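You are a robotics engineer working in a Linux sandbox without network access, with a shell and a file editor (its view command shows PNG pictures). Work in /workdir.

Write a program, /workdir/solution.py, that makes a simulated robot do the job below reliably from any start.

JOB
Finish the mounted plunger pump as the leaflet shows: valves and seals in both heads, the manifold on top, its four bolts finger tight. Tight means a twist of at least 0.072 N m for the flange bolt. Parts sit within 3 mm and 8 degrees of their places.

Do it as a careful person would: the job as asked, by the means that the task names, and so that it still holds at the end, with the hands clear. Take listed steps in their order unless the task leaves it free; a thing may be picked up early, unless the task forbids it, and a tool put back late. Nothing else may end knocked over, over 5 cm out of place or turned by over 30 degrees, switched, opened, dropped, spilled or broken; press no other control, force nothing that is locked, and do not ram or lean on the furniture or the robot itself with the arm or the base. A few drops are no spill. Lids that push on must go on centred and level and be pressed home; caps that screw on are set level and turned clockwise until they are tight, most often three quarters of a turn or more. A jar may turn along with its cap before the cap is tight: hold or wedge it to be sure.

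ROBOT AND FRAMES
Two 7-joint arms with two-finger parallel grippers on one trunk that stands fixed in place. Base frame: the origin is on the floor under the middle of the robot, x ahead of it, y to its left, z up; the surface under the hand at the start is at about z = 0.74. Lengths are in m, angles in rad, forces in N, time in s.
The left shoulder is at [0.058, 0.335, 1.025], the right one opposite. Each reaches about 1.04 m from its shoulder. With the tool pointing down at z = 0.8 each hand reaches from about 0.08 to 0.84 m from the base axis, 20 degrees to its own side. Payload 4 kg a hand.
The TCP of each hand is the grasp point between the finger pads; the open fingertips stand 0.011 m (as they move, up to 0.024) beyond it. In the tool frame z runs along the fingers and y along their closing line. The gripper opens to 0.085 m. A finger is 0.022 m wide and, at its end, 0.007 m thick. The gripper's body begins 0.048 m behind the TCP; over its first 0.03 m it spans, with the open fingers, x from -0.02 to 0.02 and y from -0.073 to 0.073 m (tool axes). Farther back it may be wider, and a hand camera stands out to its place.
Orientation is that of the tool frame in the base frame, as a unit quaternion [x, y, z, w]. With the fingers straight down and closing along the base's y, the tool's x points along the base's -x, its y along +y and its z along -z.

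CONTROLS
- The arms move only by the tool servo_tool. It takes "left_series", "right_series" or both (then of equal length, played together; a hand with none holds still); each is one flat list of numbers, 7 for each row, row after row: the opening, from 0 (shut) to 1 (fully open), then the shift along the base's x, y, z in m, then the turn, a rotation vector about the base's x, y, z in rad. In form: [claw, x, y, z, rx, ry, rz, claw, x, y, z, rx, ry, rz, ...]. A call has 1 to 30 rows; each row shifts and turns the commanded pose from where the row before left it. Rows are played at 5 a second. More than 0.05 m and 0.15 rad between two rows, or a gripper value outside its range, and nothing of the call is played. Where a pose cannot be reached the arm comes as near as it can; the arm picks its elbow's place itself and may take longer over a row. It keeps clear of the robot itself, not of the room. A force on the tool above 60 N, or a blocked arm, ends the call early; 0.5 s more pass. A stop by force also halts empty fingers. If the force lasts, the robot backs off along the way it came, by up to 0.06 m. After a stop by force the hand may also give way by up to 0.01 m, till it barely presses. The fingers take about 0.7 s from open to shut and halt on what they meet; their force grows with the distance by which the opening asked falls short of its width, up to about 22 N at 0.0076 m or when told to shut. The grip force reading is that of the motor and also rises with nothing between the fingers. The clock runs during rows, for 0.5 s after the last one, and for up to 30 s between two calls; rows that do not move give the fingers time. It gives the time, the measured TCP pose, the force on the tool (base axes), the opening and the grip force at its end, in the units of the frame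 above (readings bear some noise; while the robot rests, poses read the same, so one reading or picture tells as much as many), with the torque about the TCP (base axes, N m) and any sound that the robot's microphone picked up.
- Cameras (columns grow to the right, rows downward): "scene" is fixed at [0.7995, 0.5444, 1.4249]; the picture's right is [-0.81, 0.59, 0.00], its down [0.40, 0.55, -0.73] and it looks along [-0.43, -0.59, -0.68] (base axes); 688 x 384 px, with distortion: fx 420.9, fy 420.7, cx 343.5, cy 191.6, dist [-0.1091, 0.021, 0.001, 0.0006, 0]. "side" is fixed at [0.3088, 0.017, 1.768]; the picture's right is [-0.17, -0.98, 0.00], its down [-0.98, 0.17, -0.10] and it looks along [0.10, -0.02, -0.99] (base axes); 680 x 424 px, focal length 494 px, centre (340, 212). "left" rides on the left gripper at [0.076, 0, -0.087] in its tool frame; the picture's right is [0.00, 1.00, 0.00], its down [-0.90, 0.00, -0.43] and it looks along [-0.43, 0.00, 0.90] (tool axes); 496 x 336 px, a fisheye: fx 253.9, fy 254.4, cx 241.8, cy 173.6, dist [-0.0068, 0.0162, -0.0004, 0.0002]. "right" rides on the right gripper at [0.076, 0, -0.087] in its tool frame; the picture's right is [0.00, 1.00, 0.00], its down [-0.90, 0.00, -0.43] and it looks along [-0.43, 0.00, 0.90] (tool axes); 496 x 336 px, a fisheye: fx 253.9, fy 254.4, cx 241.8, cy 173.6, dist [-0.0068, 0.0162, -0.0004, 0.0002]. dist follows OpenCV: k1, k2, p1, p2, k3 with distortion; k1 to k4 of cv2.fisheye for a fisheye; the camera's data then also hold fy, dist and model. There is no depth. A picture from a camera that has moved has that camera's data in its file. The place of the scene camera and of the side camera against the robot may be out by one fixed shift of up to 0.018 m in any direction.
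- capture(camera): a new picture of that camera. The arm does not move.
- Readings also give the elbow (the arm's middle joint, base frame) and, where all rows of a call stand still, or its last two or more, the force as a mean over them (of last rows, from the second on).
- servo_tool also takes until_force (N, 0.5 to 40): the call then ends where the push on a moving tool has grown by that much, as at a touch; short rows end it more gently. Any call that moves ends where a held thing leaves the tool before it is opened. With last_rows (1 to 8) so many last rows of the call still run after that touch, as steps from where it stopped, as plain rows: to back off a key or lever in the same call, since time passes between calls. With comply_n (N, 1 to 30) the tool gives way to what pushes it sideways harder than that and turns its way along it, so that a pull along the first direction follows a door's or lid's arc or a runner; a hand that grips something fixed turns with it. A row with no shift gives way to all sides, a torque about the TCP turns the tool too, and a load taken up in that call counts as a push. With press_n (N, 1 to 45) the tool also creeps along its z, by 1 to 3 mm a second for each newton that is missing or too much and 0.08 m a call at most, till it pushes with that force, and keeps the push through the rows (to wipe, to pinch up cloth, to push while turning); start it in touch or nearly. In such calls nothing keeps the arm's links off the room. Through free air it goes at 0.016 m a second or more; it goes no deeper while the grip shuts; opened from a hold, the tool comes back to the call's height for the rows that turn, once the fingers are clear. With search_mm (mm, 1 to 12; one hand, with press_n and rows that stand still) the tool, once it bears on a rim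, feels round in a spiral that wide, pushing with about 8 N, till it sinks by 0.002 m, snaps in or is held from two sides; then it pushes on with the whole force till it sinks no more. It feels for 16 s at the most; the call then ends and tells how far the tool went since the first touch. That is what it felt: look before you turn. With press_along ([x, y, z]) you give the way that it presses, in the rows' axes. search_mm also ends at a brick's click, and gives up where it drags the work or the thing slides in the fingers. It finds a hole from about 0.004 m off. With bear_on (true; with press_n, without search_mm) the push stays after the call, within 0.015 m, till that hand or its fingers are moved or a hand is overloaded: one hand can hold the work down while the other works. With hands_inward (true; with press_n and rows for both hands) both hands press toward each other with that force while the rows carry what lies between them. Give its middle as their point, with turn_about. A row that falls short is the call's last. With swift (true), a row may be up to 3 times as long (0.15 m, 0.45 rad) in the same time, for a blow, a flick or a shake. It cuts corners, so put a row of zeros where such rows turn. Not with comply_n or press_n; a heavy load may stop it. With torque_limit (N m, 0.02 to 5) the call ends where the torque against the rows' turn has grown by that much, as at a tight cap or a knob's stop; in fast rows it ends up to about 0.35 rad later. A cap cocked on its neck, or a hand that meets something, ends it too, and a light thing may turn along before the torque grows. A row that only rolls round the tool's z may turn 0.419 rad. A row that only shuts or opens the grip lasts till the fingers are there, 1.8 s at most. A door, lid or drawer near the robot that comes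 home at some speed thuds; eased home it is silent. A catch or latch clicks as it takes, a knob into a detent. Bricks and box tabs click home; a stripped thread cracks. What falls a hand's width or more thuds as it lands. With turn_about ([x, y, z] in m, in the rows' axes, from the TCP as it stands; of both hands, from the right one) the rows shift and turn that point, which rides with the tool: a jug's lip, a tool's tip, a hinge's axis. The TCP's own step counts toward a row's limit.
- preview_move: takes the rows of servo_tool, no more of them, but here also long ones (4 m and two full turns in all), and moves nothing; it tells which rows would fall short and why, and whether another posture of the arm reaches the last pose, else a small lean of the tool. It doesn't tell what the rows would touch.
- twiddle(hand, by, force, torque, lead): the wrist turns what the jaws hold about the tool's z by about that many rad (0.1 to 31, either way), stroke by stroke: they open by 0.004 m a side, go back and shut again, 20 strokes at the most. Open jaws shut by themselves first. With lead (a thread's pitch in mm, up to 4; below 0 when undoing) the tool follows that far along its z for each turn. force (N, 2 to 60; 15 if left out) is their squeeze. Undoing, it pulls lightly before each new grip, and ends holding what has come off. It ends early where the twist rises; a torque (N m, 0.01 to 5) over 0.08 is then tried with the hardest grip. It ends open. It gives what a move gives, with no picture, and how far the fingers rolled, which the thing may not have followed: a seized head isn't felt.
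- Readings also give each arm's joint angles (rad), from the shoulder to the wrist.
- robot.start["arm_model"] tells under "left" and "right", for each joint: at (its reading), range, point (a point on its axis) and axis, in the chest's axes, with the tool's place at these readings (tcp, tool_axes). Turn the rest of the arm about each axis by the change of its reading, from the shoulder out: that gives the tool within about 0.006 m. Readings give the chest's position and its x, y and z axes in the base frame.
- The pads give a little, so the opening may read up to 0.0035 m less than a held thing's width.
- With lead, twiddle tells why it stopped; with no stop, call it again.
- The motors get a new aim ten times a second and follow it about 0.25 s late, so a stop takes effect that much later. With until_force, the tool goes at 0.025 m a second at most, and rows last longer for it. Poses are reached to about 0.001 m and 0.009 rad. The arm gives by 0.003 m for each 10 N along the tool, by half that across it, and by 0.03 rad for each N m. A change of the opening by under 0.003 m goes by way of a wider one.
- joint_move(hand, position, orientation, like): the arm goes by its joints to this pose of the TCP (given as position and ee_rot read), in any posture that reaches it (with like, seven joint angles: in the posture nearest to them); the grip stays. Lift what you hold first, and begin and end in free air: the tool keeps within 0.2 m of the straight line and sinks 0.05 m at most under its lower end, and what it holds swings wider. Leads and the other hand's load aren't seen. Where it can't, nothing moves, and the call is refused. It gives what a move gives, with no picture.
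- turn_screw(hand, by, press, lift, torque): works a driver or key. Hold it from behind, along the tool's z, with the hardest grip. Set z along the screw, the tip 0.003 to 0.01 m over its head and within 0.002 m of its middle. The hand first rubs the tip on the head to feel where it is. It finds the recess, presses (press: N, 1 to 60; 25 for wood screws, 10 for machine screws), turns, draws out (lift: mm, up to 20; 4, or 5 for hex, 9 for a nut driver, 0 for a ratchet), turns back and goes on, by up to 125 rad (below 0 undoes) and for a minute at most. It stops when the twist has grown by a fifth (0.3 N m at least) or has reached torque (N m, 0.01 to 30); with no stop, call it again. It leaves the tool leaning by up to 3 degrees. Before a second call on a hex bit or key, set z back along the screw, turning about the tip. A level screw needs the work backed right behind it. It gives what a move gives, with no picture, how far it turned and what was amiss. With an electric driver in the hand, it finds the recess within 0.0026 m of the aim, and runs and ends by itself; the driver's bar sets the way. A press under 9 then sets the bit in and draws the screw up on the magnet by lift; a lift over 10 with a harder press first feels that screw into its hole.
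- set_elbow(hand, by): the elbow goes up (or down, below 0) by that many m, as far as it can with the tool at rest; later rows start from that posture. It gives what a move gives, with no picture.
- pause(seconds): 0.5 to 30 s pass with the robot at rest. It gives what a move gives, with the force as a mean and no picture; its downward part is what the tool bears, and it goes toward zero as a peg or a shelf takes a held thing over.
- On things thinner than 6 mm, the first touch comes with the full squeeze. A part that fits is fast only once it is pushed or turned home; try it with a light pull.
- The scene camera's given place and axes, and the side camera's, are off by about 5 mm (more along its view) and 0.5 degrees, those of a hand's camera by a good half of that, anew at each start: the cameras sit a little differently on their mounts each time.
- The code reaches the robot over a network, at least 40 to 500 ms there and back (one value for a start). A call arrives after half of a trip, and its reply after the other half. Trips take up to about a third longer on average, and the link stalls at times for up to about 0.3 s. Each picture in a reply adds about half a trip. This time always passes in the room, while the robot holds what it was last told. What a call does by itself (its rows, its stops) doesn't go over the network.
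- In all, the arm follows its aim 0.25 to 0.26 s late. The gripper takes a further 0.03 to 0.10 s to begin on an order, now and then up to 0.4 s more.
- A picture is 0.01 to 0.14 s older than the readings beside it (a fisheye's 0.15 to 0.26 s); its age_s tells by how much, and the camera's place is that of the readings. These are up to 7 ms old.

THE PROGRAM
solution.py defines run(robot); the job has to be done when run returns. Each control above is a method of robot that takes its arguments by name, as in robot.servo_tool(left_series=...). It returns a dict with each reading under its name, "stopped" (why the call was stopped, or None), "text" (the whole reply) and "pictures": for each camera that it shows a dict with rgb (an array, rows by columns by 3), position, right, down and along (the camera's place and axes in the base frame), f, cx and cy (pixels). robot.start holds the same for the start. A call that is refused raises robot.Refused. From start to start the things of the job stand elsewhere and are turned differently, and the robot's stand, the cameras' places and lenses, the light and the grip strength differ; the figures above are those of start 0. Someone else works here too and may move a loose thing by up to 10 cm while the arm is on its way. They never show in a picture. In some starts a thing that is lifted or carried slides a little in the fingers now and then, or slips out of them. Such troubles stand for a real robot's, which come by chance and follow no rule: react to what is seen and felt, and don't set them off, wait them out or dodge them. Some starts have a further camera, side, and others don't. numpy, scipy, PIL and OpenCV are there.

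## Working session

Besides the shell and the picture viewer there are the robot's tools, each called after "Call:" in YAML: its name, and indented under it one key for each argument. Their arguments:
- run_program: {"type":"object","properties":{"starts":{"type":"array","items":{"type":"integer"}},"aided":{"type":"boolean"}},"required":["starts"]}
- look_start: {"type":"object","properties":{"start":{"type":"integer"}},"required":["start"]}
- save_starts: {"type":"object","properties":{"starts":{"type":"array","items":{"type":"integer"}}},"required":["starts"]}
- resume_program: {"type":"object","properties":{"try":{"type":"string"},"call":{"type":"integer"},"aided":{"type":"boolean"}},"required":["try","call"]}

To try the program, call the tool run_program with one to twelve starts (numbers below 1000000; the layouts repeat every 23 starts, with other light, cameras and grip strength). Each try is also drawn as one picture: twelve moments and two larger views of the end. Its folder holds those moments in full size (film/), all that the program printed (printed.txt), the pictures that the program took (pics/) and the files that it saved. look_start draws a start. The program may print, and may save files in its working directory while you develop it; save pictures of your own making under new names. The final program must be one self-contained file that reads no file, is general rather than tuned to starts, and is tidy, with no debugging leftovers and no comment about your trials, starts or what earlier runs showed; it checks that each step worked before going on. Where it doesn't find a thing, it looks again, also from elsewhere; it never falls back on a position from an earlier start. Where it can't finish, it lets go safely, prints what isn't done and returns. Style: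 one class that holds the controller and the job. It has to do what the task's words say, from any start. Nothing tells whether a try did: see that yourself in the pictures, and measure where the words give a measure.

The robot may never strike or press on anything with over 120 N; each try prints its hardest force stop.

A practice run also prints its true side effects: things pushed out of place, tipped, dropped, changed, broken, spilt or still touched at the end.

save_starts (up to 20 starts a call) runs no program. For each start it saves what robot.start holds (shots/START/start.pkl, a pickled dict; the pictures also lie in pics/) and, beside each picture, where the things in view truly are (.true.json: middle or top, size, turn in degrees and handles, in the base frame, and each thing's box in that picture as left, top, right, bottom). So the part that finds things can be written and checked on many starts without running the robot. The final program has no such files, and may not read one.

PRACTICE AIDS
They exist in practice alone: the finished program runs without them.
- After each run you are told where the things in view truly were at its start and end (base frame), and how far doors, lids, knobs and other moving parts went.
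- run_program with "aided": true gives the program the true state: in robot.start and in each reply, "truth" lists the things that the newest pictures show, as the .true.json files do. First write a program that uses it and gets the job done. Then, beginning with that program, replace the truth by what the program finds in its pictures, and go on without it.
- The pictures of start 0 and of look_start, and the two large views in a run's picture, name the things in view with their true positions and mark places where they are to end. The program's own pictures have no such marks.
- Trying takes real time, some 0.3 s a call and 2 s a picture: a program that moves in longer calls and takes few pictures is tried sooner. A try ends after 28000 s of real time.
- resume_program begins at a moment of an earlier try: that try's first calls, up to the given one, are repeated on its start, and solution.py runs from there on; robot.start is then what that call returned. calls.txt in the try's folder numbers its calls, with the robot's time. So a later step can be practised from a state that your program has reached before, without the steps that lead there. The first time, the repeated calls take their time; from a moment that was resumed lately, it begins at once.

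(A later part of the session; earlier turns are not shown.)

View /workdir/runs/034_start615/film.png

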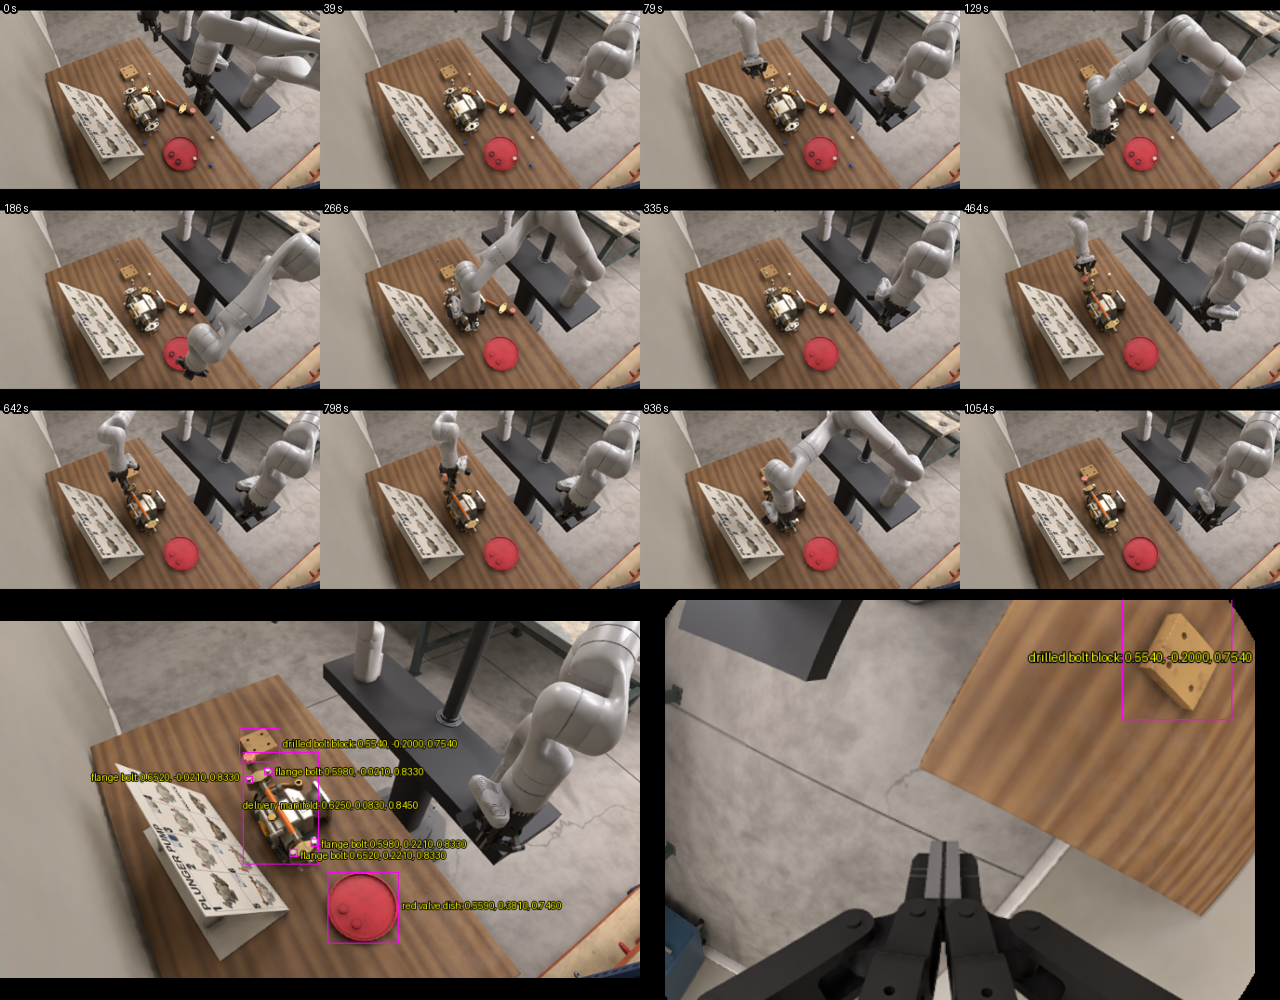

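Call:
run_program:
  starts: [620,621,622]

```text
start 620: the program ran to its end; ended at 952 s after 440 calls; force stops 0; side effects: none; picture: runs/035_start620/film.png
truly, at the start (base frame, m): blue suction valve middle [0.755, 0.428, 0.75], turned 129.0 degrees; white delivery valve middle [0.42, 0.369, 0.753], turned -48.0 degrees; black port seal middle [0.502, 0.377, 0.753], turned -92.0 degrees; blue suction valve middle [0.462, 0.225, 0.75], turned -149.0 degrees; white delivery valve middle [0.515, 0.184, 0.75], turned 18.0 degrees; black port seal middle [0.503, 0.423, 0.753], turned -92.0 degrees; delivery manifold middle [0.391, 0.114, 0.764], turned -90.0 degrees; flange bolt middle [0.611, -0.103, 0.761], turned 76.0 degrees; flange bolt middle [0.457, -0.14, 0.761], turned 142.0 degrees; flange bolt middle [0.593, -0.322, 0.761], turned -125.0 degrees; flange bolt middle [0.478, -0.079, 0.761], turned -101.0 degrees; drilled bolt block middle [0.555, -0.2, 0.754], turned -90.0 degrees; red valve dish middle [0.463, 0.401, 0.746], turned -92.0 degrees; pump leaflet middle [0.886, 0.111, 0.873], turned -88.0 degrees
truly, at the end (base frame, m): blue suction valve middle [0.625, 0.221, 0.803], turned 138.0 degrees; white delivery valve middle [0.625, 0.221, 0.822], turned -29.0 degrees; black port seal middle [0.626, 0.222, 0.823], turned -87.0 degrees; blue suction valve middle [0.625, -0.021, 0.803], turned -166.0 degrees; white delivery valve middle [0.625, -0.021, 0.822], turned 29.0 degrees; black port seal middle [0.625, -0.021, 0.823], turned -89.0 degrees; delivery manifold middle [0.625, 0.083, 0.845], turned -90.0 degrees; flange bolt middle [0.598, 0.221, 0.833], turned 48.0 degrees; flange bolt middle [0.652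, 0.221, 0.833], turned 118.0 degrees; flange bolt middle [0.652, -0.021, 0.833], turned -143.0 degrees; flange bolt middle [0.598, -0.021, 0.833], turned -123.0 degrees; red valve dish middle [0.463, 0.401, 0.746], turned -92.0 degrees; drilled bolt block middle [0.555, -0.2, 0.754], turned -90.0 degrees
The pump is finished.

start 621: the program ran to its end; ended at 1064 s after 437 calls; force stops 0; side effects: none; picture: runs/035_start621/film.png
truly, at the start (base frame, m): blue suction valve middle [0.551, 0.252, 0.75], turned 137.0 degrees; white delivery valve middle [0.609, 0.136, 0.75], turned -57.0 degrees; black port seal middle [0.47, 0.291, 0.753], turned -95.0 degrees; blue suction valve middle [0.306, 0.046, 0.75], turned -126.0 degrees; white delivery valve middle [0.354, 0.091, 0.75], turned 103.0 degrees; black port seal middle [0.474, 0.337, 0.753], turned -95.0 degrees; delivery manifold middle [0.335, -0.169, 0.764], turned -95.0 degrees; flange bolt middle [0.527, -0.221, 0.761], turned 31.0 degrees; flange bolt middle [0.634, -0.093, 0.761], turned 6.0 degrees; flange bolt middle [0.655, -0.04, 0.761], turned 166.0 degrees; flange bolt middle [0.49, -0.155, 0.761], turned -121.0 degrees; drilled bolt block middle [0.455, -0.25, 0.754], turned -90.0 degrees; red valve dish middle [0.432, 0.317, 0.746], turned -95.0 degrees; pump leaflet middle [0.81, -0.043, 0.873], turned -91.0 degrees
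truly, at the end (base frame, m): blue suction valve middle [0.525, 0.171, 0.803], turned 136.0 degrees; white delivery valve middle [0.525, -0.071, 0.822], turned -15.0 degrees; black port seal middle [0.525, -0.07, 0.823], turned -80.0 degrees; blue suction valve middle [0.525, -0.071, 0.803], turned -133.0 degrees; white delivery valve middle [0.525, 0.171, 0.822], turned 166.0 degrees; black port seal middle [0.525, 0.172, 0.823], turned -87.0 degrees; delivery manifold middle [0.525, 0.033, 0.845], turned -90.0 degrees; flange bolt middle [0.552, -0.071, 0.833], turned 6.0 degrees; flange bolt middle [0.498, -0.071, 0.833], turned -23.0 degrees; flange bolt middle [0.552, 0.171, 0.833], turned 148.0 degrees; flange bolt middle [0.498, 0.171, 0.833], turned -143.0 degrees; red valve dish middle [0.433, 0.317, 0.746], turned -95.0 degrees; drilled bolt block middle [0.455, -0.25, 0.754], turned -90.0 degrees
The pump is finished.

start 622: the program ran to its end; ended at 1023 s after 465 calls; force stops 0; side effects: none; picture: runs/035_start622/film.png
truly, at the start (base frame, m): blue suction valve middle [0.772, 0.237, 0.75], turned -48.0 degrees; white delivery valve middle [0.787, 0.336, 0.75], turned 95.0 degrees; black port seal middle [0.592, 0.308, 0.753], turned -75.0 degrees; blue suction valve middle [0.409, 0.047, 0.75], turned -2.0 degrees; white delivery valve middle [0.563, -0.063, 0.75], turned -93.0 degrees; black port seal middle [0.58, 0.353, 0.753], turned -75.0 degrees; delivery manifold middle [0.488, -0.001, 0.764], turned -91.0 degrees; flange bolt middle [0.555, -0.187, 0.761], turned 48.0 degrees; flange bolt middle [0.417, -0.058, 0.761], turned -97.0 degrees; flange bolt middle [0.612, -0.181, 0.761], turned -111.0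 degrees; flange bolt middle [0.571, -0.101, 0.761], turned -90.0 degrees; red valve dish middle [0.548, 0.32, 0.746], turned -75.0 degrees; drilled bolt block middle [0.605, -0.3, 0.754], turned -90.0 degrees
truly, at the end (base frame, m): blue suction valve middle [0.675, 0.121, 0.803], turned -66.0 degrees; white delivery valve middle [0.675, -0.12, 0.822], turned 75.0 degrees; blue suction valve middle [0.675, -0.121, 0.803], turned 1.0 degrees; white delivery valve middle [0.675, 0.122, 0.822], turned -90.0 degrees; delivery manifold middle [0.675, -0.017, 0.845], turned -90.0 degrees; flange bolt middle [0.702, -0.121, 0.833], turned 26.0 degrees; flange bolt middle [0.648, -0.121, 0.833], turned -124.0 degrees; flange bolt middle [0.702, 0.121, 0.833], turned -125.0 degrees; flange bolt middle [0.648, 0.121, 0.833], turned -83.0 degrees; red valve dish middle [0.548, 0.32, 0.746], turned -75.0 degrees; drilled bolt block middle [0.605, -0.3, 0.754], turned -90.0 degrees
The pump is finished.
```

```bash
cd /workdir && cmp final.py solution.py && echo same && wc -l solution.py && python3 -m py_compile solution.py && echo compiles && grep -nE "^(class|def|import|from) " solution.py; grep -nEi "open\(|truth|pickle|imwrite|\.save\(|np\.load|debug|start [0-9]+|trial" solution.py; ls -t | head -30
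```

```text
same
1912 solution.py
compiles
6:from functools import lru_cache, partial
7:from itertools import product
8:from types import SimpleNamespace as Record
10:import cv2
11:import numpy as np
12:from scipy.ndimage import map_coordinates
13:from scipy.optimize import least_squares
14:from scipy.spatial.transform import Rotation
70:def upright(kind):
74:def turned(points, yaw):
82:def wrapped(angle, period=2 * np.pi):
86:def ramp(values, low, high):
92:def make_view(picture, hand, opening):
109:def softened(view):
114:def remounted(view, mount):
122:def project(view, points):
130:def grid(centre, half, step):
137:def plane_pixels(view, plane):
146:def sample(image, pixels):
150:def tones(view, pixels):
155:def is_clear(view, pixels):
160:def sight(view, plane, pixels):
168:def edge_field(view, plane):
179:def match(field, outline, step):
189:def arc(radius, count, centre=(0, 0), start=0.0, end=2 * np.pi):
196:def oval_flange(waist, end, hole):
206:def both_ends(outline):
210:def flange_middles(pose):
215:def polygon(corners, apothem):
222:def spun(outline, yaw):
231:def mean_edge_field(views, plane):
236:def placed(outline, pose):
242:def find_flange_pair(views, outline, centre, half):
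262:def find_edges(view, points, normals, reach):
282:def fit_edges(scene, guess, spread, reaches):
310:def calibrate(views, pump):
343:def mean_tone(views, plane):
353:def find_outline(views, outline, centre, half, yaws, step=0.0015):
363:def find_leaflet(views, centre, half):
390:def likeness(kind, tone):
403:def evidence(views, colours, plane, maps):
415:def mean_over(values, shape):
420:def part_scores(views, kind, plane, maps):
433:def fallen_scores(views, kind, plane, maps, yaws):
458:def in_sight(view, plane, maps):
464:def postures(kind, floor):
475:def scan(views, kind, centre, half, step, maps):
489:def find_parts(views, kind, top, centre, half, maps):
500:def choose_parts(seen, wanted):
509:def best_near(views, kind, centre, within, step, maps):
516:def locate_part(views, part, maps):
543:def is_still_there(view, thing, maps):
562:def share_like(view, kind, top):
567:def locate_block(views, guess):
578:def right_way_round(views, pose, mark, radius):
587:def locate_manifold(views, guess, rise, slope=0.0):
603:def box(x0, x1, y0, y1):
607:def disc(radius, x=0.0, y=0.0):
611:def solid(outline, top, underside=-1.0):
616:def pump_solids():
634:def manifold_solids():
654:def painted(background, patches):
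663:def height_maps(things):
682:def map_index(points):
687:def height_at(heights, points):
691:def is_block(heights):
695:def floor_at(maps, margin, points):
700:def leeway(maps, points, margin):
708:def side_points(kind, levels):
715:def surface_points(thing):
720:def gap_between(thing, other):
725:def hidden(maps, margin, eyes, point):
738:def tool_axes(pose):
744:def raised(pose, by):
748:def wrist_offset(hand, poses):
752:def reach_slack(hand, poses):
766:def nearer_hand(point):
770:def yaw_choices(hand, first, degrees):
776:def rim_points(corners, spacing):
782:def slab_points(profile, x0, x1, spacing):
789:def gripper_points(opening):
807:def finger_tips(opening):
812:def body_points(poses, body):
816:def headroom(heights, poses, body):
822:def lift_needed(maps, poses, body):
827:def pose_costs(hand, poses, body, load, maps):
842:def between(stops, step, turn):
851:def find_route(hand, start, goal, body, maps):
876:def look_poses(hand, point, maps, body, near, eyes, farther):
908:def grip_poses(top, grip, yaws):
914:def load_points(kind, grip):
920:def grips(width, degrees, gaps, holds, skew=0.0):
929:def tube_holds(spots, weight):
935:def corner_drop(tilt):
940:def lying_grips(kind, width, degrees, gaps, spots, lifts=(0.002, 0.004), skew=0.0):
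950:def span(kind):
955:def fallen_valve_grips(kind):
967:def fallen_bolt_grips(kind):
977:def carrying_grips(kind):
990:def tipping_grips(kind):
1004:def tipped(kind, grip):
1014:def sliding_grips(kind):
1023:def pick_poses(thing, grip, maps):
1041:def seat_poses(seat, grip, maps):
1049:def effort(start, poses):
1054:def plan_carry(thing, seat, maps, hands):
1079:def taking_cost(thing, maps):
1084:def tipping_cost(part, maps):
1095:def place_cost(thing, place, maps):
1104:def free_places(thing, kind, near, maps, avoid):
1126:def free_shifts(thing, maps):
1137:def plan_slide(thing, maps, hands):
1168:def low_points(plan):
1174:def plan_touch(point, opening, maps, hands):
1187:def plan_strokes(bolt, maps):
1204:def is_seated(pose, seat):
1232:class PumpJob:
1911:def run(robot):
291:    def misses(trial, edges):
293:                for (view, points, _), (pixels, across, _) in zip(scene(guess + trial * spread), edges)]
295:    def residuals(trial, edges):
296:        return np.concatenate([miss * edge[2] for miss, edge in zip(misses(trial, edges), edges)])
521:                for kind, top in postures(upright(part.kind), floor)), key=lambda trial: trial.score)
580:    def score(trial):
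581:        plane = grid(trial[:3] + turned(mark, trial[3]), 0.024, 0.001)
1707:            trial = easiest(fewer)
1708:            if trial.cost <= best.cost + BOTHER[other.kind]:
1709:                gone, best = fewer, trial
__pycache__
runs
solution.py
final.py
core.py
v7
v6
v5
v4
v3
v2
v1
shots
pics
start0
job.py
geo.py
vis.py
parts.py
t54.py
ck.sh
t53.py
t52.py
t51.py
t50.py
t49.py
t48.py
ov3.sh
inj3.py
t47.py
```

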